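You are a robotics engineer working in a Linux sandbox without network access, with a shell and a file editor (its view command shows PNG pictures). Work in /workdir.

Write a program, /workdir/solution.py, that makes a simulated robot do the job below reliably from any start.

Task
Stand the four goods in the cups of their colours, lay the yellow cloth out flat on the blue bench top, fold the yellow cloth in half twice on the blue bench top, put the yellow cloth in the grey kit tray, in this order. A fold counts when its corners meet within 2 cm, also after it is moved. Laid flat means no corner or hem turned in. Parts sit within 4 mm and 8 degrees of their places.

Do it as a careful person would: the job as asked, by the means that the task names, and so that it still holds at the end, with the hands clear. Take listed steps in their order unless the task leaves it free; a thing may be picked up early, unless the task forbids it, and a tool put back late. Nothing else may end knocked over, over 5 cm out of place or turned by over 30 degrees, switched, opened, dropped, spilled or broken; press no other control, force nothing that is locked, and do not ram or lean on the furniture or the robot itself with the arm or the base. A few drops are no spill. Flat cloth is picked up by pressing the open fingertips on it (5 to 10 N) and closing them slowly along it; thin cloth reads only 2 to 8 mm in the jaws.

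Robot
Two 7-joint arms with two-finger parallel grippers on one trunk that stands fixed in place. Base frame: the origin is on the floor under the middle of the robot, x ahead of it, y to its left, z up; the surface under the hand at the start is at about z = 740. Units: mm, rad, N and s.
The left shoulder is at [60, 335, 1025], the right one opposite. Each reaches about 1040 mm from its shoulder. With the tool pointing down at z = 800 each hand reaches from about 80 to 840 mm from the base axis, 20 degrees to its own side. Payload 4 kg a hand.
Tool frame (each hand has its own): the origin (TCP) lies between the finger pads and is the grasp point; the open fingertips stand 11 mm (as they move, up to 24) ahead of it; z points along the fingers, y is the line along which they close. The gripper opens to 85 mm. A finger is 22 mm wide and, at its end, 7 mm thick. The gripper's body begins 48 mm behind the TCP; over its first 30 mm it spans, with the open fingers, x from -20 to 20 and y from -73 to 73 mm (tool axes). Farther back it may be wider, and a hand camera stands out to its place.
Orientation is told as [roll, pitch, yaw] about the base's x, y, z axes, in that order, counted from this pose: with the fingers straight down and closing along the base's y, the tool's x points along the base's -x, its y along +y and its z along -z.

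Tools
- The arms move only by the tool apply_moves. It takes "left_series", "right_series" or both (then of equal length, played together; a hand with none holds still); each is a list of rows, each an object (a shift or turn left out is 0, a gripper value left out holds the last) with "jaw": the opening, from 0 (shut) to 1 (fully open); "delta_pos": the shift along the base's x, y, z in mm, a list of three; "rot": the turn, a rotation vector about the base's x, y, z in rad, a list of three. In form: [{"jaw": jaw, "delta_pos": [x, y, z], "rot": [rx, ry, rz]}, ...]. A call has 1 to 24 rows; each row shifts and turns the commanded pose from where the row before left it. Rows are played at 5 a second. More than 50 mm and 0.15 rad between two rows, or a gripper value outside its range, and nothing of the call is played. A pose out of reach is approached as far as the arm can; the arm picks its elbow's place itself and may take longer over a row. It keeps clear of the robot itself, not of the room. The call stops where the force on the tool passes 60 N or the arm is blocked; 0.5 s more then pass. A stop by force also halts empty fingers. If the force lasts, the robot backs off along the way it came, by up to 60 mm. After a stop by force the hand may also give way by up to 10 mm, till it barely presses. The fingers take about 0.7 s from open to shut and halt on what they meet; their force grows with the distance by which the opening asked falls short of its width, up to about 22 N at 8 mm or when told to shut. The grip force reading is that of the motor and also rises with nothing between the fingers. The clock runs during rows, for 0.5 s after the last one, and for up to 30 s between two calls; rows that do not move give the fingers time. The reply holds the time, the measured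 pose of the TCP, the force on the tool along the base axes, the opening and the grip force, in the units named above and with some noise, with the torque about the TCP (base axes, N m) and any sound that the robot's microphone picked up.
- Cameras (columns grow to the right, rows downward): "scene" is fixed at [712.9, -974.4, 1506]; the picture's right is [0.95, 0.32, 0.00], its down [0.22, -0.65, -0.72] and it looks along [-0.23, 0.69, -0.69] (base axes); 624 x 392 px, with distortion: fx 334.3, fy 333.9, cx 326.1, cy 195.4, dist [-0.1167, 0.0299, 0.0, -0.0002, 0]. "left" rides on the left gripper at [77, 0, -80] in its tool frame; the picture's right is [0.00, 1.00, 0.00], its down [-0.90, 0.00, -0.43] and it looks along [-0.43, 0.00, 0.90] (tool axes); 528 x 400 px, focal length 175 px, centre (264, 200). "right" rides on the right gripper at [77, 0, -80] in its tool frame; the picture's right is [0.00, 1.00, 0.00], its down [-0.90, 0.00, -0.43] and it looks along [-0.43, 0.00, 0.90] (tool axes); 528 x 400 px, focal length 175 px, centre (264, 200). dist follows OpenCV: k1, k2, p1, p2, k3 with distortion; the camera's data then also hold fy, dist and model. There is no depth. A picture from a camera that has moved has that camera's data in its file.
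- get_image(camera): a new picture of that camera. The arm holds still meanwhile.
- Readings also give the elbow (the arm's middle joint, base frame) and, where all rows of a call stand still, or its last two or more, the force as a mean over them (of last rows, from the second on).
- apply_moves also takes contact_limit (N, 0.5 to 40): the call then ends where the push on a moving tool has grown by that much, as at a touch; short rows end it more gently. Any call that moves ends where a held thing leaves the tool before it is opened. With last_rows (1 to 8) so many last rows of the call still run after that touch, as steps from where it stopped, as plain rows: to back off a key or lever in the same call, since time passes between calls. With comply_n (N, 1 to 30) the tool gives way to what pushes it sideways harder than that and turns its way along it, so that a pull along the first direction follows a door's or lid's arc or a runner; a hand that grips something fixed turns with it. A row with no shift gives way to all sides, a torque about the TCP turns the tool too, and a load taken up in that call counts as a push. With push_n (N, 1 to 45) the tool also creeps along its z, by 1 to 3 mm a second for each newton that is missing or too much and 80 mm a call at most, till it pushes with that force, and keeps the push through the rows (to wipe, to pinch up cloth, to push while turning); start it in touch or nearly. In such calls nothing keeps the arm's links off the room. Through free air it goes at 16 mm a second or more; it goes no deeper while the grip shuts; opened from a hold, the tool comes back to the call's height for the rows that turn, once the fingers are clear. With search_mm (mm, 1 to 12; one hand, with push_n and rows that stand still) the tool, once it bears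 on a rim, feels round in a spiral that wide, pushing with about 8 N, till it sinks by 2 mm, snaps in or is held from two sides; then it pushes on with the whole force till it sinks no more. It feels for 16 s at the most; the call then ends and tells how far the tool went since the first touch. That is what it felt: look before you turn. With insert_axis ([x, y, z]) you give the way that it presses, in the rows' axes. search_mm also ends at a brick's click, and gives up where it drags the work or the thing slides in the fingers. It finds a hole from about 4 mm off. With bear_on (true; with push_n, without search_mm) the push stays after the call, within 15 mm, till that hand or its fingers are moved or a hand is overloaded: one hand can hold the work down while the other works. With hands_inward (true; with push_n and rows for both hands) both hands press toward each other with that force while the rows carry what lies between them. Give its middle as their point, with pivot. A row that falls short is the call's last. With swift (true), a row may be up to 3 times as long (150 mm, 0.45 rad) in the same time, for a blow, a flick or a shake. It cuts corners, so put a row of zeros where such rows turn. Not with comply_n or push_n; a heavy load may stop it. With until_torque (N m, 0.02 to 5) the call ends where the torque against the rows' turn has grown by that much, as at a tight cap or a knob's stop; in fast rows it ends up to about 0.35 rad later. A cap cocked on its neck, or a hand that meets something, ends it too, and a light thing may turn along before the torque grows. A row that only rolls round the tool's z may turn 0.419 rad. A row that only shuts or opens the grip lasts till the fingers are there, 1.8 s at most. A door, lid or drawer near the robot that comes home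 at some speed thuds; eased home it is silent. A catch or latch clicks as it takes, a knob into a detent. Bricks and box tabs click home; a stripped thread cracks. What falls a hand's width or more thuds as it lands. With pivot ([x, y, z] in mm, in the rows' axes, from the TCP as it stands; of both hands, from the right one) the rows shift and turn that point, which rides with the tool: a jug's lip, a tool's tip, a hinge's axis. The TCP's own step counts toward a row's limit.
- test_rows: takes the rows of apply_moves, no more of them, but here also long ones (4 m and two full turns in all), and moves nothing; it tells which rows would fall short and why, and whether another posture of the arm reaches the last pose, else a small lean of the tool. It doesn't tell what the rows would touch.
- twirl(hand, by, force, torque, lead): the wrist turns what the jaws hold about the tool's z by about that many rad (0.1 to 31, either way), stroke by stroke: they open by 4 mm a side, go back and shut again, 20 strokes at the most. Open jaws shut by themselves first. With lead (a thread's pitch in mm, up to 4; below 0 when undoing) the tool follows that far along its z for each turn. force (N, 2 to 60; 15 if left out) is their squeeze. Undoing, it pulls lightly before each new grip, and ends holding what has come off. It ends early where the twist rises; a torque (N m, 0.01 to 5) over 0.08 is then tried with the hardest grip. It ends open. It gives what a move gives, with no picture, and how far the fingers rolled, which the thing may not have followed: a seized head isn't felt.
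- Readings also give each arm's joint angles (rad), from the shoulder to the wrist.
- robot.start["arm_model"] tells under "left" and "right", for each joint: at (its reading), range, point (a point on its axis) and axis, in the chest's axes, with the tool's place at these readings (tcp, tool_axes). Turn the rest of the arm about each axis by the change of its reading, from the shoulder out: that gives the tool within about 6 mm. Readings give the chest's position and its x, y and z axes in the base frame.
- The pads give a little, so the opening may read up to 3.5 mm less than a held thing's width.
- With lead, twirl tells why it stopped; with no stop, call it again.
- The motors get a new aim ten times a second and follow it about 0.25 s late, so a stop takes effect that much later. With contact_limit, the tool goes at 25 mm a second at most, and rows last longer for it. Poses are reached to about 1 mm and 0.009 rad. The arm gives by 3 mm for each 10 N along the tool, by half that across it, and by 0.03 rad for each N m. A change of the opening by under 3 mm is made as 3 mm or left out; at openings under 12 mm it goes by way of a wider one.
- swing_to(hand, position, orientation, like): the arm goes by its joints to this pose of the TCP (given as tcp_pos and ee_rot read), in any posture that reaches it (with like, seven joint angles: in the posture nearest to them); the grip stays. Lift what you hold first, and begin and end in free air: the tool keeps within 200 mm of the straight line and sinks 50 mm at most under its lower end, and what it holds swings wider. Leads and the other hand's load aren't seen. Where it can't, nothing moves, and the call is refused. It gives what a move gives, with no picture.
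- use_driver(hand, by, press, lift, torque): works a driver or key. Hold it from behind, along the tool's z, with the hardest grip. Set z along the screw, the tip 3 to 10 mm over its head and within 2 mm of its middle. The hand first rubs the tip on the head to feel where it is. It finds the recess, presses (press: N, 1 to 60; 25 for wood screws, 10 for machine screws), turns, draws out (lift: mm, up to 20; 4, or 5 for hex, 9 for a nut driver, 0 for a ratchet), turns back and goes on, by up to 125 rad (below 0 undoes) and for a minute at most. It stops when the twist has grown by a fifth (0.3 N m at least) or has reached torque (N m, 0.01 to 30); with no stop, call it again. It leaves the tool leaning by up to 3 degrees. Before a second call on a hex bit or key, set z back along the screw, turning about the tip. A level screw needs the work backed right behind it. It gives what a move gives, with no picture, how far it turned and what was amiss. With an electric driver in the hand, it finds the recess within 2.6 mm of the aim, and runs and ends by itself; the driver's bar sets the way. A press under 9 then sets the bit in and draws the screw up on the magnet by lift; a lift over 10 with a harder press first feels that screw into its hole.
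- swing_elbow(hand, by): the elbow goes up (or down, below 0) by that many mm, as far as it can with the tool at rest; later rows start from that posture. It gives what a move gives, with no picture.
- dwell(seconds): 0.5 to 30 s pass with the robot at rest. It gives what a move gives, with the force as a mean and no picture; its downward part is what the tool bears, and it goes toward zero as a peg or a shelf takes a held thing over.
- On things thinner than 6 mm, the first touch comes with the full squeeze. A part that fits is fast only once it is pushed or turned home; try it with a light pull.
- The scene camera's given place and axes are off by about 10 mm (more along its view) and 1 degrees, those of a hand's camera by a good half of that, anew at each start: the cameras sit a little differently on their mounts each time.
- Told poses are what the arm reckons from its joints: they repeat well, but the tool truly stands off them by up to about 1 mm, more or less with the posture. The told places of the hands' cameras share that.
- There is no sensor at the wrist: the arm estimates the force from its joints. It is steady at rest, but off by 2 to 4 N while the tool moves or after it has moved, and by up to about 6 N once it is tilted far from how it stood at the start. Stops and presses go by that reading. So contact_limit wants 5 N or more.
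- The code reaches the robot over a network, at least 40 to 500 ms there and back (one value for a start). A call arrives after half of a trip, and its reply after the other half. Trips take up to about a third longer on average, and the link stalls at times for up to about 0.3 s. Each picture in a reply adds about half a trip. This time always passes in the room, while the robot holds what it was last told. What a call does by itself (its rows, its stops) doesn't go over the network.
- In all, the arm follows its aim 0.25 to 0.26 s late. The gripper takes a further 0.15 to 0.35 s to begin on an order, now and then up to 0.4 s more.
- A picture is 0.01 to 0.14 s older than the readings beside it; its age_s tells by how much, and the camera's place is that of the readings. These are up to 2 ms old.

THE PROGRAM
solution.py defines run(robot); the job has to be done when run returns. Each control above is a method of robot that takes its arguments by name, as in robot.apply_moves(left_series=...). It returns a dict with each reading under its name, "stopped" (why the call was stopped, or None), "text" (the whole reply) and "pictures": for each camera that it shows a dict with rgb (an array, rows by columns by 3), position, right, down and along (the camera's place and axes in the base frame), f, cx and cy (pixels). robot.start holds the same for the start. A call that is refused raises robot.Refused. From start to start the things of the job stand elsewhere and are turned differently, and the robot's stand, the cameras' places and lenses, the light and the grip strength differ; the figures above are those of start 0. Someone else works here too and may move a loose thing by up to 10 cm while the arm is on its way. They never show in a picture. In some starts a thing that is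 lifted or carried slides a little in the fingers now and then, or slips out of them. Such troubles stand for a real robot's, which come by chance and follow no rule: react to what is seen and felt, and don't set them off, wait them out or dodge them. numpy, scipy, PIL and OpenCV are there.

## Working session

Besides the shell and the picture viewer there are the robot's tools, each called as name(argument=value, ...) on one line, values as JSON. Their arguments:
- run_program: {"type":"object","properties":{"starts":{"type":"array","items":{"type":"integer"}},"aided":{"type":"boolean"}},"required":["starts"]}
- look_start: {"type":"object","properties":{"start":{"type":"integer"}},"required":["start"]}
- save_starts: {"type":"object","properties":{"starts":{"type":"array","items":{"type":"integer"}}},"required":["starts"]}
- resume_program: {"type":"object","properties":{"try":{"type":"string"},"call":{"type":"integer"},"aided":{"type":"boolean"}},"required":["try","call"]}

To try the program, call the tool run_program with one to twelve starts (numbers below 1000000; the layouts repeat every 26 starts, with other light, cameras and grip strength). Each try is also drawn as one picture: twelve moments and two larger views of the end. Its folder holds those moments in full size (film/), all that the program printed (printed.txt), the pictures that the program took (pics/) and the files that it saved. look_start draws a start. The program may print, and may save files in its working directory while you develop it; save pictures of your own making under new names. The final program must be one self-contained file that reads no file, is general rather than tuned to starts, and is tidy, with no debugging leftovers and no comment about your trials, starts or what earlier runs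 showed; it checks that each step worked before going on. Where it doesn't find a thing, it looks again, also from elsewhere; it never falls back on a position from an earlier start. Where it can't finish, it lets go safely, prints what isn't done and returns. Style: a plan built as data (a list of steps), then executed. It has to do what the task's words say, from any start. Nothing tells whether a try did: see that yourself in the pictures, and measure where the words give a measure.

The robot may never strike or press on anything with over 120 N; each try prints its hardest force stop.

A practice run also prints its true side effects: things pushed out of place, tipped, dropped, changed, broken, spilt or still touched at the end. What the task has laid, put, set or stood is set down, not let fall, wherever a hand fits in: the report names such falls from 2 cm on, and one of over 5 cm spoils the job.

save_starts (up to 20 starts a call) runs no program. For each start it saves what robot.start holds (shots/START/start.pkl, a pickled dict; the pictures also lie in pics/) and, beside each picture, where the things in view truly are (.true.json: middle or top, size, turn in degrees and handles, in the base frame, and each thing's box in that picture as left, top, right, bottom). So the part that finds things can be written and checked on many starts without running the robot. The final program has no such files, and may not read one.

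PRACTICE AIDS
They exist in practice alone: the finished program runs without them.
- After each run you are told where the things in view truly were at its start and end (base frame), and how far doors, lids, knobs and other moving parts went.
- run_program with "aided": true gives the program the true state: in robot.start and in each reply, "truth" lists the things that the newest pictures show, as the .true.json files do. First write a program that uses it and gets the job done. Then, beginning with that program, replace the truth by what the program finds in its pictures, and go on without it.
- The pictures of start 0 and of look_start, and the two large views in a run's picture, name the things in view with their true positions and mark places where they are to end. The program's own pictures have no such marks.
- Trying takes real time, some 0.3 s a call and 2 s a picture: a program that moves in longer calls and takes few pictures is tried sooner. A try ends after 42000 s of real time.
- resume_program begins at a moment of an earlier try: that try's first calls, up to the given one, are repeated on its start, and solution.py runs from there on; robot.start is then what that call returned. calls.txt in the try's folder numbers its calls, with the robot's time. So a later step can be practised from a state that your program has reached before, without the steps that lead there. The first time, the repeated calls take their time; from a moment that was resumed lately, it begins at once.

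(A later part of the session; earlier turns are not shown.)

```bash
cd /workdir && cat src/70_cloth_seen.py src/72_cloth_hands.py
```

```text
# ---------------------------------------------------------------- the cloth's outline

CLOTH = 315.0    # side of the square cloth
SPACING = 2.0    # between the points of an outline


def cross(a, b):
    return a[..., 0] * b[..., 1] - a[..., 1] * b[..., 0]


class Outline:
    """The cloth's silhouette on a level surface, as evenly spaced points that run anticlockwise."""

    def __init__(self, points):
        points = gaussian_filter1d(points, 0.8, axis=0, mode="wrap")
        area = cross(points, np.roll(points, -1, 0)).sum() / 2
        loop = np.r_[points, points[:1]][::int(np.sign(area))]
        run = np.r_[0, np.cumsum(np.linalg.norm(np.diff(loop, axis=0), axis=1))]
        self.points = np.stack([np.interp(np.arange(0, run[-1], SPACING), run, loop[:, k]) for k in (0, 1)], 1)
        self.area = abs(float(area))
        moments = cv2.moments(self.points.astype(np.float32))
        self.middle = np.array([moments["m10"], moments["m01"]]) / moments["m00"]

    @property
    def spread(self):
        """The share of the cloth's full area that it covers."""
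        return self.area / CLOTH ** 2

    def angles(self, arm):
        """The inner angle at every point, between the points that far before and after it."""
        steps = int(arm / SPACING)
        before, after = (np.roll(self.points, shift, 0) - self.points for shift in (steps, -steps))
        return np.arctan2(cross(after, before), (after * before).sum(1)) % (2 * np.pi)

    @cached_property
    def corners(self):
        """Indices of the points where the outline bends sharply outward."""
        angles = (self.angles(10.0) + self.angles(24.0) + self.angles(44.0)) / 3
        return np.flatnonzero((angles == minimum_filter1d(angles, 17, mode="wrap")) & (angles < 2.5))

    def between(self, first, last):
        """The points from one index on to another."""
        return self.points[(first + np.arange((last - first) % len(self.points) + 1)) % len(self.points)]

    def depth(self, xy):
        """How far a point lies inside the outline."""
        return cv2.pointPolygonTest(self.points.astype(np.float32), tuple(map(float, xy)), True)

    @cached_property
    def frame(self):
        """The four corners, anticlockwise, of the quadrilateral whose sides fit the outline best."""
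        corners = cv2.boxPoints(cv2.minAreaRect(self.points.astype(np.float32))).astype(float)
        corners = corners[::int(np.sign(cross(corners[1] - corners[0], corners[2] - corners[1])))]
        for _ in range(3):
            sides = np.roll(corners, -1, 0) - corners
            offsets = self.points[:, None] - corners
            nearest = np.abs(cross(sides, offsets) / np.linalg.norm(sides, axis=1)).argmin(1)
            shares = (offsets * sides).sum(2) / (sides ** 2).sum(1)
            lines = []
            for k in range(4):
                points = self.points[(nearest == k) & (np.abs(shares[:, k] - 0.5) < 0.42)]
                points = points if len(points) > 5 else corners[[k, (k + 1) % 4]]
                lines.append(cv2.fitLine(points.astype(np.float32), cv2.DIST_L1, 0, 0.01, 0.01).reshape(2, 2))
            if any(abs(cross(lines[k - 1][0], lines[k][0])) < 0.5 for k in range(4)):
                break
            corners = np.array([p + u * cross(q - p, v) / cross(u, v)
                                for (u, p), (v, q) in zip(lines[-1:] + lines, lines)], float)
        return corners

    @property
    def sides(self):
        return np.linalg.norm(np.roll(self.frame, -1, 0) - self.frame, axis=1)

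    @property
    def corner_gaps(self):
        """How far the outline stays from each corner of its frame."""
        return np.linalg.norm(self.points[:, None] - self.frame, axis=2).min(0)

    def corner_toward(self, way):
        """The index of the frame's corner that lies farthest in a direction."""
        return int(np.argmax(self.frame @ way))

    def side_toward(self, way):
        """The index of the frame's side, and of its first corner, that faces a direction."""
        return int(np.argmax(cross(way, np.roll(self.frame, -1, 0) - self.frame)))

    def side_point(self, k, share=0.5):
        """The place on the outline at a share of the way along the frame's side k, and the inward direction there."""
        a, b, c, d = np.roll(self.frame, -k, 0)
        point = a + share * (b - a)
        inward = unit(d + share * (c - d) - point)
        offsets = self.points - point
        close = (np.abs(cross(offsets, inward)) < 30) & (offsets @ inward < 60)
        return point + inward * (np.median(offsets[close] @ inward) if close.any() else 0.0), inward

    @property
    def raggedness(self):
        """The greatest distance from the outline to its frame."""
        frame = self.frame.astype(np.float32)
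        return max(abs(cv2.pointPolygonTest(frame, tuple(point), True)) for point in self.points)


def trace_cloth(view, level=BENCH_Z + 2):
    """The outline of the largest yellow patch in a picture (or None), and whether all of it shows."""
    count, labels, stats, _ = cv2.connectedComponentsWithStats(cv2.morphologyEx(view.mask("yellow"), cv2.MORPH_CLOSE, disc(1)))
    if count < 2 or stats[1:, cv2.CC_STAT_AREA].max() < 300:
        return None, False
    patch = (labels == 1 + stats[1:, cv2.CC_STAT_AREA].argmax()).astype(np.uint8)
    pixels, normals = view.outline(patch)
    if len(pixels) < 30:
        return None, False
    beyond = pixels + 4 * normals
    fingers = (sample(view.hsv[..., 1], beyond) < 0.2) & (beyond[:, 1] > 0.55 * view.size[1])
    whole = view.inside(cv2.findNonZero(patch)[:, 0], 5).all() and fingers.sum() < 4
    return Outline(view.on_level(pixels, level)), bool(whole)


def bluntness(view, outline, k):
    """How far the cloth's border in a close picture stays from where the edges at the outline's corner k would meet."""
    corner = outline.frame[k]
    points = view.on_level(view.outline(view.mask("yellow"))[0], BENCH_Z + 2)
    points = points[np.linalg.norm(points - corner, axis=1) < 90]
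    lines = []
    for j in (1, -1):
        edge = unit(outline.frame[(k + j) % 4] - corner)
        near = points[(np.abs((points - corner) @ edge - 36) < 20) & (np.abs(cross(edge, points - corner)) < 14)]
        if len(near) < 10:
            return max(outline.corner_gaps[k], 12.0)
        lines.append((np.median(cross(edge, near - corner)), edge))
    offsets, edges = zip(*lines)
    meeting = corner + np.linalg.solve([across(edge) for edge in edges], offsets)
    outward = -unit(edges[0] + edges[1])
    return float(((meeting - points) @ outward).min())
# ---------------------------------------------------------------- handling the cloth

# The fingers close across the yaw, from the opening, while the hand shifts by the level vector draw.
# The hand leans away from the other one by the splay, and begins to close after so many rows of delay.
Grip = namedtuple("Grip", "xy yaw opening draw splay delay", defaults=(np.zeros(2), 0.0, 0))
# A straight pull that lays hanging cloth down; the heading points from the right hand to the left one.
Lay = namedtuple("Lay", "end direction heading travel")

LIGHT_PUSH, FIRM_PUSH = 7.0, 20.0    # newtons: the first takes the top layer alone, the second those below it too

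PARKED = {"left": Pose(np.array([470.0, 360.0, 950.0]), tool(np.pi), JAW_MAX),
          "right": Pose(np.array([460.0, -450.0, 950.0]), tool(-2.6), JAW_MAX)}
RETREAT = {"left": np.array([-170.0, 10.0, 50.0]), "right": np.array([-100.0, -260.0, 30.0])}


def reaching(hand, tip, yaw, jaw=0.0, splay=np.zeros(2), level=False):
    """The pose with the fingertips at tip, leant from or toward the shoulder as far as the arm requires;
    if level, only in the way that keeps both fingertips at one height."""
    outward = unit((tip - SHOULDER[hand])[:2])
    if posture(hand, tip, FINGERS_DOWN).span < 450:
        outward = -outward
    if level:
        outward = along(yaw) * np.copysign(1.0, along(yaw) @ outward)
    poses = []
    for lean in np.arange(0.0, 0.6 if level else 1.2, 0.04):
        rot = tool(yaw, 0.0, splay + lean * outward)
        pose = Pose(tip - rot[:, 2] * fingertip(jaw), rot, jaw)
        arm = posture(hand, pose.pos, rot)
        slack = min(714 - arm.span, arm.span - 290, 200 * (1.88 - arm.bend), 200 * (arm.bend - 0.33))
        if slack > 0:
            return pose
        poses.append((slack - 20 * lean, pose))
    return max(poses, key=lambda option: option[0])[1]


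def slant(pose):
    return float(np.arccos(np.clip(-pose.rot[2, 2], -1, 1)))


def overhead(xy, distance):
    """A pose from which the left hand's camera sees what lies round xy, clear of its own fingers."""
    outward = xy - SHOULDER["left"][:2]
    xy = xy + max(380 - norm(outward), 0) * unit(outward)
    for lean in np.arange(0.0, 0.7, 0.05):
        rot = tool(np.pi, 0.0, lean * unit(outward))
        pose = Pose(at(xy, BENCH_Z) - rot @ np.array([77 - 0.1 * distance, 0, distance - 80]), rot, JAW_MAX)
        if ease("left", pose.pos, rot) > 0:
            break
    return pose


def look_at_cloth(job, label="seen"):
    """Find the whole outline of the cloth, first where it is expected and then along the bench."""
    bench, xy, outline = job.bench, job.cloth_place, None
    places = [np.array([(bench.near + bench.far) / 2 - 60, bench.left - y]) for y in (300, 550, 750)]
    for distance in (420, 460, 500, 500, 500, 500):
        xy = np.clip(xy, [300, -200], [720, bench.left - 200])
        job.shift(with_parked({"left": overhead(xy, distance)}))
        outline, whole = trace_cloth(job.look("left"))
        if whole or not outline and not places:
            break
        xy = outline.middle if outline else places.pop(0)
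    if not outline:
        raise Trouble("the cloth was not found")
    job.cloth, job.cloth_place = outline, outline.middle
    debug_tell(job, label, job.cloth)


def cloth_room(job, points):
    """How far points lie inside the part of the bench where the hands can work on the cloth."""
    cups = np.array([job.tray.cup(colour) for colour in CUPS])
    to_cups = np.linalg.norm(points[..., None, :] - cups, axis=-1).min(-1)
    return np.min([(job.bench.margins(points) - [20, 60, 12, 130]).min(-1), job.tray.distance(points) - 40, to_cups - 95], 0)


def clearance(job, poses):
    """How far the hands in these poses stay from the tray, the goods and the walls, less a margin."""
    points = job.obstacles()
    return min(min(hand_gap(pose, points[np.linalg.norm(points - pose.pos, axis=1) < 220]), job.wall_gap(pose) - 10) - 8
               for pose in poses)


def plan_lays(job, angles, span, width, travels, signs=(1, -1), wish=None):
    """Lays with these headings that have room on the bench, those that are easiest to reach first. The function
    wish adds costs for the places where they might end."""
    bench = job.bench
    ends = np.stack(np.meshgrid(np.arange(max(bench.near, 255), bench.far, 10.0), np.arange(-200, 420, 10.0)), -1).reshape(-1, 2)
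    border = np.array([(a, b) for a in np.linspace(0, 1, 6) for b in np.linspace(-0.5, 0.5, 5) if a in (0, 1) or abs(b) == 0.5])
    options = []
    for angle, sign, travel in itertools.product(angles, signs, travels):
        line, direction = along(angle), sign * across(along(angle))
        # The cloth's lower edge first touches the bench some way after the start.
        swept = ends[:, None] + (15 - border[:, :1] * (0.9 * travel + 15)) * direction + border[:, 1:] * width * line
        cost = 4 * np.maximum(-cloth_room(job, swept).min(1), 0) + 0.6 * (max(travels) - travel) + 100 * abs(angle - angles[0])
        for hand, (back, most) in itertools.product(HANDS, ((0, 690), (0.8 * travel, 760), (travel, 820))):
            tips = ends - back * direction + SIDE[hand] * span / 2 * line
            distance = np.linalg.norm(tips - SHOULDER[hand][:2], axis=1)
            cost += (0.5 * np.maximum(distance - most, 0) + 0.03 * distance) * (1 if span else 0.3)
            cost += 0.5 * np.maximum(400 - distance, 0) + 2 * np.maximum(260 - tips[:, 0], 0)
            cost += 4 * np.maximum(138 - bench.margins(tips)[:, 1], 0)
        if wish:
            cost += wish(ends, direction)
        options.append((cost.min(), Lay(ends[cost.argmin()], direction, angle, travel)))
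    return [lay for _, lay in sorted(options, key=lambda option: option[0])]


class Hold:
    """Grips for one hand or both, and the poses in which the hands carry the cloth by them."""

    def __init__(self, grips):
        self.grips, self.slack = grips, 0.0
        tips = {hand: grip.xy + grip.draw for hand, grip in grips.items()}
        line = tips["left"] - tips["right"] if len(grips) == 2 else np.zeros(2)
        self.middle, self.span = np.mean(list(tips.values()), 0), norm(line)
        self.heading = np.pi / 2 + wrap(heading(line) - np.pi / 2)

    def poses(self, middle, height, angle, wider=0.0, level=False, lean=0.0):
        reach = (self.span + self.slack + wider) / 2 * along(angle)
        return {hand: reaching(hand, at(middle + SIDE[hand] * reach, BENCH_Z + height), grip.yaw + angle - self.heading,
                               0.0, lean - SIDE[hand] * grip.splay * along(angle), level)
                for hand, grip in self.grips.items()}

    def open_poses(self, height):
        return {hand: reaching(hand, at(grip.xy, BENCH_Z + height), grip.yaw, grip.opening,
                               -SIDE[hand] * grip.splay * along(self.heading), level=True)
                for hand, grip in self.grips.items()}

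    def comfort(self, job, lay):
        """How well the arms can take these grips and make the lay with them; below 0 they cannot."""
        start = lay.end - lay.travel * lay.direction
        stages = [self.open_poses(5), self.poses((self.middle + start) / 2, 150, (self.heading + lay.heading) / 2),
                  self.poses(start, 200, lay.heading), self.poses(lay.end, 10, lay.heading)]
        comforts = [ease(hand, pose.pos, pose.rot) for poses in (stages[0], stages[-1]) for hand, pose in poses.items()]
        comforts += [2 * arm_gap(poses) for poses in stages + [self.poses(self.middle, 60, self.heading), hovering(stages[0])] if len(poses) == 2]
        comforts += [3 * clearance(job, poses.values()) for poses in (stages[0], stages[2], stages[3])]
        comforts += [roll_room(hand, [poses[hand] for poses in stages]) for hand in self.grips]
        return min(comforts) + 0.02 * np.minimum(comforts, 150).mean()


def best_hold(job, grips, lays_for):
    """Share two grips out to the hands, or give one to the left, and turn each hand the way that suits it best.
    Returns the hold, the first of its lays that the arms can make, and their comfort."""
    options = []
    for order in itertools.permutations(grips):
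        hold = Hold(dict(zip(HANDS, order)))
        if abs(hold.heading - np.pi / 2) > 1.9:
            continue
        turned = [Hold({hand: grip._replace(yaw=grip.yaw + flip) for hand, grip, flip in zip(HANDS, order, flips)})
                  for flips in itertools.product((0, np.pi), repeat=len(grips))]
        for lay in lays_for(hold)[:6]:
            options.append(max(((each, lay, each.comfort(job, lay)) for each in turned), key=lambda option: option[2]))
            if options[-1][2] > 0:
                break
    return max(options, key=lambda option: option[2])


def holding(job):
    return [hand for hand in HANDS if 0.7 < job.arms.opening(hand) < 18]


def hovering(poses):
    """The poses raised over the goods, with the hands a little farther apart."""
    return {hand: pose._replace(pos=pose.pos + [0, 30 * SIDE[hand] * (len(poses) - 1), 145]) for hand, pose in poses.items()}


def with_parked(poses):
    """These poses, and for a hand that has none a place out of the other's way."""
    if arm_gap({**PARKED, **poses}) > 70:
        return {**PARKED, **poses}
    return {**{hand: pose._replace(pos=pose.pos + RETREAT[hand]) for hand, pose in PARKED.items()}, **poses}


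def approach(job, poses):
    """Bring the hands from above to just over these poses, and park a hand that has none."""
    job.shift({**with_parked(poses), **hovering(poses)})
    job.go({hand: pose._replace(pos=pose.pos + 40 * UP) for hand, pose in poses.items()},
           {**{hand: pose._replace(pos=pose.pos + 11 * np.sin(slant(pose)) * UP) for hand, pose in poses.items()}, "step": 15})


def pinch(job, hold, push=LIGHT_PUSH):
    """Press the open fingertips on the cloth and close them along it. Returns whether all grips took;
    if not, the hands let go."""
    arms, grips = job.arms, hold.grips
    approach(job, hold.open_poses(5 + (TRAY_FLOOR_Z - BENCH_Z) * (job.tray.distance(hold.middle) < 0)))
    rows = int(np.ceil(max(grip.opening for grip in grips.values()) / 13))
    shares = [{hand: np.clip((row - grip.delay) / rows, 0, 1) for hand, grip in grips.items()}
              for row in range(rows + 3 + max(grip.delay for grip in grips.values()))]
    if push > LIGHT_PUSH:
        job.go({**{hand: Pose() for hand in grips}, "rows": 2}, push_n=push)
    if arms.move(*({hand: Pose(arms.pos(hand) + share[hand] * at(grip.draw, 0.0), None, (1 - share[hand]) * grip.opening)
                    for hand, grip in grips.items()} for share in shares), push_n=push):
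        arms.move({**{hand: Pose(jaw=0.0) for hand in grips}, "rows": 4}, push_n=push)
    debug("pinched", [arms.opening(hand) for hand in grips], [round(arms.tip(hand)[2]) for hand in grips])
    if set(holding(job)) == set(grips):
        return True
    open_hands(job, {hand: -at(grip.draw, 0.0)[:2] for hand, grip in grips.items()}, 50.0)
    return False


def hang_and_lay(job, hold, lay, length, last_height, tilt=0.0):
    """Lift the cloth, of which this length hangs down, and pull it along the lay while lowering it, at first
    so gently that the bench draws its lower edge back. At the end the fingers point back by the tilt."""
    def leg(back, height, step=25, level=False):
        lean = -tilt * min(1.0, 1.15 - back / lay.travel) * lay.direction
        return {**hold.poses(lay.end - back * lay.direction, height, lay.heading, level=level, lean=lean), "step": step}

    start = lay.end - lay.travel * lay.direction
    legs = [{**hold.poses(hold.middle, 50, hold.heading, wider=-hold.slack, level=True), "step": 25}]
    for share in np.linspace(0, 1, 5)[1:]:
        legs.append({**hold.poses(hold.middle + share ** 2 * (start - hold.middle), 50 + (length - 35) * min(1.5 * share, 1),
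                                  hold.heading + share * (lay.heading - hold.heading), wider=(share - 1) * hold.slack), "step": 40})
    job.go(*legs, {"rows": 4})
    debug_look(job, hold, "hanging")
    knee = 0.7 * length
    back = min(1.15 * knee, 0.62 * lay.travel)
    job.go(leg(back, knee), leg((back + 25) / 2, knee / 2 + 14), leg(25, last_height + 14, level=True), leg(0, last_height, 15, level=True))
    if set(holding(job)) != set(hold.grips):
        raise Trouble("the cloth slipped out of the fingers")


def open_hands(job, shifts, opening):
    """Open the fingers while the hands shift by their level vectors, and lift them off."""
    here = {hand: job.arms.pos(hand) for hand in shifts}
    legs = [{hand: Pose(here[hand] + share * at(shift, 0.0), None, share * opening) for hand, shift in shifts.items()}
            for share in (1 / 3, 2 / 3, 1, 1)]
    job.go(*legs, {**{hand: Pose(here[hand] + at(1.3 * shift, 70.0)) for hand, shift in shifts.items()}, "step": 24})


def free_hands(job):
    """Set down whatever cloth the hands still hold, where the bench is clear, and open them."""
    hands = holding(job)
    empty = [hand for hand in HANDS if hand not in hands]
    if empty:
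        job.arms.move({hand: Pose(jaw=45.0) for hand in empty}, {}, {hand: job.rise(hand)[hand] for hand in empty})
    if hands:
        job.arms.move({"left": Pose(), **{hand: PARKED[hand] for hand in empty}})
        hold = Hold({hand: Grip(job.arms.tip(hand)[:2], yaw_of(job.arms.rot(hand)), 0.0, splay=0.15) for hand in hands})
        lay = plan_lays(job, [np.pi / 2], 200, 300, [250], [1])[0]
        height = job.arms.tip(hands[0])[2] - BENCH_Z
        if height > 70:
            job.arms.move(hold.poses(hold.middle, height, hold.heading), hold.poses(lay.end - 200 * lay.direction, height, hold.heading),
                          {**hold.poses(lay.end, 20, hold.heading), "step": 30})
        open_hands(job, {hand: np.zeros(2) for hand in hands}, 45.0)
    job.unwind()
```

```bash
cd /workdir && cat src/73_smooth.py src/74_spread.py; cat exp/v5.py exp/pic.py exp/dbg.py dev/hook.py
```

```text
# ---------------------------------------------------------------- smoothing the cloth with the fingertips

BLUNT = 5.0    # a corner that ends this far short of a right angle's tip is turned in or pleated


def stroke_poses(hand, way, yaw):
    """Poses of one orientation with the shut fingertips just above the places along a way."""
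    rot = max((reaching(hand, at(xy, BENCH_Z), yaw) for xy in way), key=slant).rot
    return [Pose(at(xy, BENCH_Z + 5) - rot[:, 2] * fingertip(0.0), rot, 0.0) for xy in way]


def stroke_options(job, hand, way):
    """The hand's poses along a way at its three best yaws, as (comfort, poses)."""
    options = []
    for twist in np.arange(8) * np.pi / 4:
        poses = stroke_poses(hand, way, heading(way[-1] - way[0]) + twist)
        comfort = min(30.0, 3 * clearance(job, poses), *(ease(hand, pose.pos, pose.rot) for pose in poses))
        options.append((comfort - 6 * abs(np.cos(twist)) - 25 * slant(poses[0]) - 100 * (comfort < 0), poses))
    return sorted(options, key=lambda option: -option[0])[:3]


def plan_strokes(job, ways):
    """Share two ways out to the hands and turn each hand as suits it best. Returns the comfort and the poses."""
    options = []
    for order in itertools.permutations(ways):
        choices = [stroke_options(job, hand, way) for hand, way in zip(HANDS, order)]
        for (first, left), (second, right) in itertools.product(*choices):
            pairs = [dict(zip(HANDS, poses)) for poses in zip(left, right)]
            gap = min(map(arm_gap, pairs + [hovering(pairs[0]), hovering(pairs[-1])]))
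            options.append((first + second + min(gap, 20) - 100 * (gap < 0), {"left": left, "right": right}))
    return max(options, key=lambda option: option[0])


def start_stroke(job, way, push):
    """Touch the cloth at the start of a way with the shut fingertips of the hand that suits it best. Returns that hand
    and its poses along the way at the height of the touch."""
    comfort, hand, poses = max(((comfort - 20 * arm_cost, hand, poses) for arm_cost, hand in enumerate(HANDS)
                                for comfort, poses in stroke_options(job, hand, way)), key=lambda option: option[0])
    if comfort < -50:
        return None, []
    debug_stroke({hand: poses}, push)
    approach(job, {hand: poses[0]})
    job.go({hand: Pose(), "rows": 3}, push_n=push)
    return hand, [pose._replace(pos=pose.pos + job.arms.pos(hand) - poses[0].pos) for pose in poses]


def end_stroke(job, poses):
    job.go({**{hand: Pose(job.arms.pos(hand) + 40 * UP) for hand in poses}, "step": 20}, hovering(poses))
    look_at_cloth(job)


def tug(job, k):
    """Press a fingertip on the very tip of the cloth's corner k and draw it outward, which opens a pleat behind it."""
    outline = job.cloth
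    outward = unit(outline.frame[k] - outline.middle)
    tip = outline.points[np.argmax(outline.points @ outward)]
    hand, poses = start_stroke(job, [tip - 2 * outward, outline.frame[k] + 14 * outward], 4.0)
    if hand:
        job.go({hand: poses[1], "step": 8}, push_n=4.0)
        end_stroke(job, {hand: poses[1]})


def brush(job, k):
    """Sweep a fingertip outward just above the cloth's corner k, which turns a flap on top of it out,
    and press that flat."""
    corner, gap = job.cloth.frame[k], job.cloth.corner_gaps[k]
    hand, poses = start_stroke(job, [corner + depth * unit(job.cloth.middle - corner) for depth in (2 * gap + 28, 12, 2)], 3.0)
    if hand:
        start, end, tip = (Pose(pose.pos + 3 * UP) for pose in poses)
        job.go({hand: start}, {hand: end, "step": 8})
        job.go({hand: tip, "rows": 4}, push_n=5.0)
        end_stroke(job, {hand: poses[2]})


def corner_spot(outline, k, depth):
    """The place nearest to the frame's corner k that lies this deep inside the outline."""
    corner = outline.frame[k % 4]
    grid = corner + np.stack(np.meshgrid(*[np.arange(-120.0, 121, 3)] * 2), -1).reshape(-1, 2)
    for xy in grid[np.argsort(np.linalg.norm(grid - corner, axis=1))]:
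        if outline.depth(xy) >= depth:
            return xy
    return outline.middle


def plan_tow(job, outline, k):
    """Poses for both hands that draw the cloth away by the corners of side k, or None if there is no room for it."""
    first, second = (corner_spot(outline, k + j, 15.0) for j in (0, 1))
    edge = unit(second - first)
    outward = -across(edge)
    wider = np.clip((CLOTH - 35 - norm(second - first)) / 2, 0, 10) * edge
    for distance in (90.0, 65.0, 40.0):
        if cloth_room(job, outline.frame[[k, (k + 1) % 4]] + distance * outward).min() > -12:
            comfort, poses = plan_strokes(job, [[xy, xy + distance / 2 * outward + side * wider, xy + distance * outward + side * wider]
                                               for xy, side in ((first, -1), (second, 1))])
            if comfort > -50:
                return poses
    return None


def tow(job, k):
    """Press the shut fingertips on the corners of side k and draw the cloth along, which straightens all that trails."""
    arms, poses = job.arms, plan_tow(job, job.cloth, k)
    if not poses:
        return
    debug_stroke(poses)
    approach(job, {hand: path[0] for hand, path in poses.items()})
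    job.go({**{hand: Pose() for hand in HANDS}, "rows": 3}, push_n=4.5)
    shifts = {hand: arms.pos(hand) - path[0].pos for hand, path in poses.items()}
    job.go(*({**{hand: Pose(path[k].pos + shifts[hand]) for hand, path in poses.items()}, "step": 12} for k in (1, 2)), push_n=4.5)
    job.cloth_place = job.cloth.middle + (poses["left"][-1].pos - poses["left"][0].pos)[:2]
    end_stroke(job, {hand: path[-1] for hand, path in poses.items()})


def is_square(outline):
    """Whether the outline is the cloth's whole square, with no hem turned in."""
    debug("square?", outline.spread, outline.sides, outline.corner_gaps, outline.raggedness)
    return outline.spread > 0.97 and outline.sides.min() > CLOTH - 11 and outline.raggedness < 5 + 0.7 * outline.corner_gaps.max()


def is_sharp(job, k):
    """Whether the cloth's corner k lies out to its tip; unless it plainly does not, look at it closely."""
    if job.cloth.corner_gaps[k] > 14:
        return False
    xy = np.minimum(job.cloth.frame[k], [job.bench.far - 100, job.bench.left - 170])
    job.shift(with_parked({"left": overhead(xy, 240)}))
    gap = bluntness(job.look("left"), job.cloth, k)
    debug_corner(job, k, gap)
    return gap < BLUNT


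def open_corner(job, way):
    """Work on the corner that lies in a direction until it is sharp. Returns whether it is."""
    for remedy in (tug, brush, tug, None):
        k = job.cloth.corner_toward(way)
        if is_sharp(job, k):
            return True
        if not remedy or job.cloth.corner_gaps[k] > 36:
            return False
        remedy(job, k)


def smooth_cloth(job, direction):
    """Tow the cloth against the direction of its lay, to the sides and forward while that may help, and open its
    corners. Returns the directions of the corners that stay turned in, or None if it needs another lay anyway."""
    for _ in range(2):
        for way, least in zip((-direction, across(direction), -across(direction), direction), (0.72, 0.85, 0.88, 0.9)):
            if is_square(job.cloth) or job.cloth.spread < least:
                break
            k = job.cloth.side_toward(way)
            if job.cloth.corner_gaps[[k, (k + 1) % 4]].max() < 26:
                tow(job, k)
        if job.cloth.spread < 0.91 or job.cloth.corner_gaps.max() > 36:
            return None
        blunt = [way for way in job.cloth.frame - job.cloth.middle if not open_corner(job, way)]
        if blunt or is_square(job.cloth):
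            return blunt
    return None
# ---------------------------------------------------------------- spreading the cloth

# One lift and lay: by a "tip" alone, by the two ends of the "length", or by the corners of an "edge";
# a "turn" is a lift by two opposite sides after which the cloth is laid the other side up.
Lift = namedtuple("Lift", "kind hold lay length")


def tip_grip(outline, index, opening=48.0):
    """A grip that closes across a tip of the outline."""
    tip = outline.points[index]
    flanks = outline.points[(index + np.r_[-22:-8, 9:23]) % len(outline.points)]
    inward = unit(flanks.mean(0) - tip)
    return Grip(tip + 26 * inward, heading(inward), opening)


def flank_grip(outline, index, partner, opening):
    """A grip on the edge beside a tip, on the side that lies farther from the line to the partner tip."""
    points = outline.points
    flanks = [points[(index + way * np.array([26, 36, 46])) % len(points)][::way] for way in (1, -1)]
    axis = unit(points[partner] - points[index])
    before, place, after = max(flanks, key=lambda flank: abs(cross(axis, flank[1] - points[index])))
    inward = across(unit(after - before))
    return Grip(place + 12 * inward, heading(inward), opening)


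def corner_grip(outline, index, partner, opening):
    """A grip at a corner that closes along the edge toward the partner corner, with the inner finger at rest."""
    if outline.angles(50.0)[index] < 1.2:
        return tip_grip(outline, index)
    corner = outline.points[index]
    edge = unit(outline.points[partner] - corner)
    inward = across(edge) * np.sign(cross(edge, outline.middle - corner))
    xy = corner + edge * (opening / 2 + 5) + 11 * inward
    for _ in range(20):
        inner, outer = (outline.depth(xy + side * opening / 2 * edge) for side in (1, -1))
        if inner < 8:
            xy = xy + 1.5 * inward
        elif outer < 4:
            xy = xy + 1.5 * edge
    return Grip(xy, heading(inward), opening, opening / 2 * edge)


def edge_pairs(outline, last):
    """Pairs of corners, as (cost, first, second), ordered by how much they look like the ends of one of the
    cloth's own edges. What trailed in the last lay hung lowest, so it is a true corner."""
    points, angles = outline.points, outline.angles(30.0)
    ahead = points @ last.lay.direction if last else np.zeros(len(points))
    ahead = (ahead - ahead.min()) / (200 if outline.spread > 0.92 else 15)
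    pairs = []
    for first, second in itertools.permutations(outline.corners, 2):
        chord = points[second] - points[first]
        offsets = cross(outline.between(first, second) - points[first], unit(chord))
        if 210 < norm(chord) < 345 and offsets.max() < 70:
            cost = max(CLOTH - 5 - norm(chord), 3 * (norm(chord) - CLOTH - 8), 0) / 25
            cost += offsets.max() / 12 - offsets.min() / 25 + ahead[[first, second]].min()
            bluntness = np.maximum(np.abs(angles[[first, second]] - np.pi / 2) - 0.2, 0).sum()
            pairs.append((cost + bluntness * (2 if outline.spread > 0.6 else 1), first, second))
    return sorted(pairs)


def lift_by_two(job, kind, grips):
    """The lift by two grips, laid sideways on, or None if the arms cannot make it."""
    def lays_for(hold):
        body = cross(along(hold.heading), job.cloth.middle - hold.middle)
        signs = [np.sign(body) * (1 if kind == "turn" else -1)] if abs(body) > 40 else [1, -1]
        angles = np.pi / 2 + np.array([0, 0.3, -0.3])
        return plan_lays(job, angles, hold.span, max(hold.span, CLOTH), [460, 400, 340], signs)

    hold, lay, comfort = best_hold(job, grips, lays_for)
    debug("comfort", comfort)
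    length = 230.0 if kind == "turn" else 295 * min(1.0, 295 / hold.span)
    return Lift(kind, hold, lay, length) if comfort > 0 and hold.span > 165 else None


def side_grips(outline, k, share, inset, opening):
    """Grips that close along side k, at a share of its length, and along the opposite side, straight across."""
    return [Grip(point + inset * inward, heading(inward), opening)
            for point, inward in (outline.side_point(k, share), outline.side_point((k + 2) % 4, 1 - share))]


def lift_to_turn(job, way, opening):
    """The lift that turns the cloth over. It leaves a wide flap with the corner that lies in this direction on top."""
    k = job.cloth.corner_toward(way)
    options = sorted([(k, 0.22), ((k - 1) % 4, 0.78)], key=lambda side: abs(job.cloth.side_point(*side)[1][0]))
    return next(filter(None, (lift_by_two(job, "turn", side_grips(job.cloth, *side, 12.0, opening)) for side in options)), None)


def lift_by_edge(job, last, limit, opening):
    outline = job.cloth
    for cost, first, second in edge_pairs(outline, last)[:4]:
        debug("pair", cost, outline.points[first].round(), outline.points[second].round())
        grips = [corner_grip(outline, first, second, opening), corner_grip(outline, second, first, opening)]
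        lift = cost < limit and lift_by_two(job, "edge", grips)
        if lift:
            lift.hold.slack = np.clip(CLOTH - 8 - norm(outline.points[first] - outline.points[second]), 0, 14)
            return lift
    return None


def lift_by_length(job, last, opening):
    """One grip is taken beside the blunter end, so that the two free corners do not come to lie on each other."""
    outline, points = job.cloth, job.cloth.points
    distances = np.linalg.norm(points[:, None] - points, axis=2)
    ends = np.unravel_index(distances.argmax(), distances.shape)
    if distances.max() < 290:
        return None
    if last.kind == "tip":
        sharp, blunt = sorted(ends, key=lambda end: -points[end] @ last.lay.direction)
    else:
        sharp, blunt = sorted(ends, key=lambda end: outline.angles(60.0)[end])
    second = flank_grip(outline, blunt, sharp, opening) if distances.max() > 350 else tip_grip(outline, blunt)
    return lift_by_two(job, "length", [tip_grip(outline, sharp), second])


def lift_by_tip(job, last, opening):
    """The lift by the tip that trailed last, else by another one, else by a place within the outline."""
    outline = job.cloth
    merits = np.linalg.norm(outline.points - outline.middle, axis=1) - 12 * outline.angles(24.0)
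    if last:
        merits -= outline.points @ last.lay.direction
    tips = sorted({*outline.corners, merits.argmax()}, key=lambda index: -merits[index])
    grips = [tip_grip(outline, index, opening) for index in tips[:4]]
    grips += [Grip((point + outline.middle) / 2, yaw, opening)
              for point in [outline.middle, *outline.points[tips[:4]]] for yaw in job.tray.yaw + np.array([0, np.pi / 2])]
    lays = plan_lays(job, [0.0, -0.5], 0.0, 220, [490, 450, 410], [1])
    for grip in grips:
        hold, lay, comfort = best_hold(job, [grip], lambda _: lays)
        if comfort > -5 and outline.depth(grip.xy) > 0:
            return Lift("tip", hold, lay, 410.0)
    raise Trouble("the cloth lies out of reach")


def next_lift(job, history, misses, blunt):
    """Choose how to lift the cloth next. Hung from one tip, it shows a true corner; hung by its length, a second
    one next to it; hung by these two, it opens. A narrow grip takes the top layer alone but may miss."""
    spread, last, kinds = job.cloth.spread, (history or [None])[-1], [lift.kind for lift in history]
    opening = (44.0 if spread > 0.85 else 40.0 if spread > 0.56 else 36.0) + 5 * min(misses, 4)
    lift = blunt and lift_to_turn(job, blunt[0], opening)
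    if spread > 0.8 or spread > 0.56 and kinds[-6:] != ["edge"] * 6 or kinds[-1:] == ["length"]:
        lift = lift or lift_by_edge(job, last, 9.0, opening)
    elif kinds[-1:] != ["edge"]:
        lift = lift_by_edge(job, last, 1.2, opening)
    # Where the first rounds have not opened the cloth, it is hung from two tips in turn.
    second_tip = kinds.count("tip") > 2 and kinds[-1] == "tip" != kinds[-2]
    if not lift and kinds[-1:] != ["length"] and "tip" in kinds[-3:] and not second_tip:
        lift = lift_by_length(job, last, opening)
    return lift or lift_by_tip(job, last, (40.0 if kinds.count("tip") > 1 else 48.0) + 6 * min(misses, 5))


def spread_cloth(job):
    """Lift and lay the cloth, each time by better corners, and smooth it until it lies flat and ready to fold."""
    history, misses = [], 0
    for _ in range(40):
        try:
            look_at_cloth(job)
            last = history[-1] if history else None
            blunt = None if last and last.kind == "turn" else smooth_cloth(job, last.lay.direction if last else along(0.0))
            if blunt == [] and plan_first_fold(job):
                return
            lift = next_lift(job, history, misses, blunt)
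            debug_hold(lift.hold, lift.lay, lift.kind)
            if not pinch(job, lift.hold):
                misses += 1
                continue
            hang_and_lay(job, lift.hold, lift.lay, lift.length, 12.0)
            open_hands(job, {hand: SIDE[hand] * norm(grip.draw) * along(lift.lay.heading)
                             for hand, grip in lift.hold.grips.items()}, 56.0)
            history, misses = history + [lift], 0
            job.cloth_place = lift.lay.end - lift.length / 2 * lift.lay.direction
        except Trouble as trouble:
            note(f"The cloth needs another try: {trouble}.")
            free_hands(job)
            history, misses = [], misses + 1
            if misses > 7:
                break
    raise Trouble("the cloth does not lie flat")
# endless: fold variants, with close pictures for developing the checks
_count = [0]
def pick(job):
    n = int(abs(job.robot.start['left_tcp_pos'][0]) * 10) + _count[0]; _count[0] += 1
    VAR.update(w2=[38.0, 58.0][n % 2], lead=[0, 2][n % 2], tilt=[0.0, 0.5][n // 2 % 2]); note('var', dict(VAR))
def again(job): raise Trouble('again')
PLAN[2:] = [Step('pick', pick, free_hands, 0, 9)] + PLAN[2:6] + [Step('again', again, lambda job: None, 5, 99)]
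# extra pictures for developing the fold checks
_hang = hang_and_lay
def hang_and_lay(job, hold, lay, length, last_height, tilt=0.0):
    if last_height < 12.0:
        for hand in HANDS: job.look(hand)
        note('pic pinch', len(_LOG) - 1)
    _hang(job, hold, lay, length, last_height, tilt)
def low_look(job, xy, yaw, hand, distance=115, pitch=-0.7):
    rot = tool(yaw, pitch)
    pose = Pose(at(xy - distance * along(yaw), BENCH_Z) - rot @ np.array([77.0, 0, -80]), rot, JAW_MAX)
    pose = pose._replace(pos=pose.pos + UP * (BENCH_Z + 24 - hand_corners(pose)[:, 2].min()))
    up = pose._replace(pos=pose.pos + 110 * UP)
    if min(ease(hand, p.pos, p.rot) for p in (pose, up)) > 10 and clearance(job, [pose]) > 5 and job.bench.left - posture(hand, pose.pos, rot).wrist[1] > 130 and arm_gap(with_parked({hand: pose})) > 40:
        job.shift({**with_parked({hand: pose}), hand: up}); job.go({hand: pose}, {}); job.look(hand)
        note('pic low', len(_LOG) - 1)
        job.go({hand: up})
        return True
_fold = fold
def fold(job, lift, push, tilt, length, width):
    try: _fold(job, lift, push, tilt, length, width)
    finally:
        if job.cloth.spread < 0.6 and not holding(job):
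            c = np.array(truth(job)['own_corners'])[:, :2]
            spots = [c.mean(0)] if length < 200 else [c[np.argmax(c[:, 0])], c[np.argmin(c[:, 0])]]
            for xy in spots:
                job.shift(with_parked({'left': overhead(np.minimum(xy, [job.bench.far - 100, 999]), 190)})); job.look('left'); note('pic top', len(_LOG) - 1)
_slide = slide_cloth
def slide_cloth(job, goal, way):
    _slide(job, goal, way)
    xy = np.array(truth(job)['own_corners'])[:, :2].mean(0)
    job.shift(with_parked({'left': overhead(xy, 190)})); job.look('left'); note('pic top', len(_LOG) - 1)
    out = heading(xy - job.cloth.middle)
    any(low_look(job, xy, out + np.pi + d, 'left') for d in (0, 0.4, -0.4, 0.8, -0.8))
_stow = stow_cloth
def stow_cloth(job):
    try: _stow(job)
    finally:
        if not holding(job):
            xy = np.array(truth(job)['own_corners'])[:, :2].mean(0)
            if job.tray.distance(xy) < 0:
                pose = viewpoint('right', xy, 885.0, facing('right', xy, 0.5), 0.1)
                job.look_from('right', pose); note('pic tray', len(_LOG) - 1)
PLAN[5] = PLAN[5]._replace(action=stow_cloth)
# ======== dev helpers for the cloth stage
import os
_LIMIT = 900
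VAR = dict(w1=38.0, w2=58.0, lead=2, allow=4.0, tilt=0.5, slack=-1.0, stow=16.0)
def truth(job):
    for e in _LOG[::-1]:
        for t in e[1].get('truth') or []:
            if 'own_corners' in t: return t
def debug_tell(job, label, outline=None):
    t = truth(job)
    if not t: note(label, 'call', len(_LOG) - 1); return
    c = np.array(t['own_corners'])
    d = [norm(c[k] - c[(k + 1) % 4]) for k in range(4)] + [norm(c[0] - c[2]), norm(c[1] - c[3])]
    note(label, 'call', len(_LOG) - 1, c.astype(int).tolist(), np.round(d).astype(int).tolist(), 'open', t['lies_open'], 'top', t['top_z'])
def debug_look(job, hold, label):
    pass
def debug_corner(job, k, gap):
    note('corner', len(_LOG) - 1, k, gap)
def debug_hold(hold, lay, kind='fold'):
    note('hold', len(_LOG) - 1, {h: [*np.round(g.xy, 1).tolist(), round(float(g.yaw), 2), g.opening] for h, g in hold.grips.items()}, 'span', hold.span, 'lay', lay.end, lay.direction, lay.travel, kind, 'slack', hold.slack)
def debug_stroke(poses, push=0):
    note('stroke', [[(p.pos + p.rot[:, 2] * fingertip(0.0))[:2].round().astype(int).tolist() for p in path] for path in poses.values()], 'comfort', 0, [round(slant(p[0]), 2) for p in poses.values()])
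def soft_goods(job):
    try: stand_goods(job)
    except Trouble as t: note('goods failed', t); free_carrier(job)
PLAN[1] = PLAN[1]._replace(action=soft_goods)
# ======== dev only
import pickle as _pk, time as _tm, traceback as _tb
np.set_printoptions(precision=2, suppress=True, linewidth=220)
_f = open('dbg.txt', 'w'); _LOG = []
def _fmt(x):
    if isinstance(x, (float, np.floating)): return '%.2f' % x
    if isinstance(x, (Tray, Bench)): return str(np.array(x))
    return str(x)
def debug(*a): print('   ', *map(_fmt, a), file=_f, flush=True)
def note(*a): print('##', *map(_fmt, a), file=_f, flush=True)
class _Rec:
    def __init__(s, r): s._r = r; s.start = r.start; s.Refused = r.Refused; _LOG.append(('start', r.start, {}))
    def __getattr__(s, n):
        def f(**k):
            t = _tm.time(); r = getattr(s._r, n)(**k); _LOG.append((n, r, k))
            o = {a: b for a, b in k.items() if 'series' not in a}
            if 'left_tcp_pos' in r:
                hs = [h for h in HANDS if h + '_series' in k or k.get('hand') == h]
                print(len(_LOG) - 1, 't%.1f' % r['t'], n if n != 'apply_moves' else 'mv%d' % len(k[hs[0] + '_series']), o or '',
                      *['%s%s w%.1f F%s e%d' % (h[0], np.round(r[h + '_tcp_pos']).astype(int).tolist(), r[h + '_gripper_width'], np.round(r[h + '_contact_force']).astype(int).tolist(), r[h + '_elbow'][1]) for h in hs],
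                      r['stopped'] or '', *[f'{a}: {b}' for a, b in r.items() if 'reach' in a or 'sound' in a or 'heard' in a], file=_f, flush=True)
            else: print(len(_LOG) - 1, n, o, file=_f, flush=True)
            if r.get('t', 0) > globals().get('_LIMIT', 1e9): raise RuntimeError('dev time limit')
            return r
        return f
_run = run
_JOBS = []; _init0 = Job.__init__
def _init1(self, robot): _JOBS.append(self); _init0(self, robot)
Job.__init__ = _init1
def run(robot):
    t = _tm.time()
    try: _run(_Rec(robot))
    except Exception: print(_tb.format_exc(), file=_f, flush=True); print('CRASH')
    finally:
        print('wall %.0f cpu %.0f' % (_tm.time() - t, _tm.process_time()), file=_f, flush=True)
        _pk.dump(_LOG, open('log.pkl', 'wb'))
        j = _JOBS[0]
        _pk.dump(dict(cams={h: vars(c) for h, c in j.cameras.items()}, bench=tuple(j.bench), tray=tuple(j.tray)), open('job.pkl', 'wb'))
```

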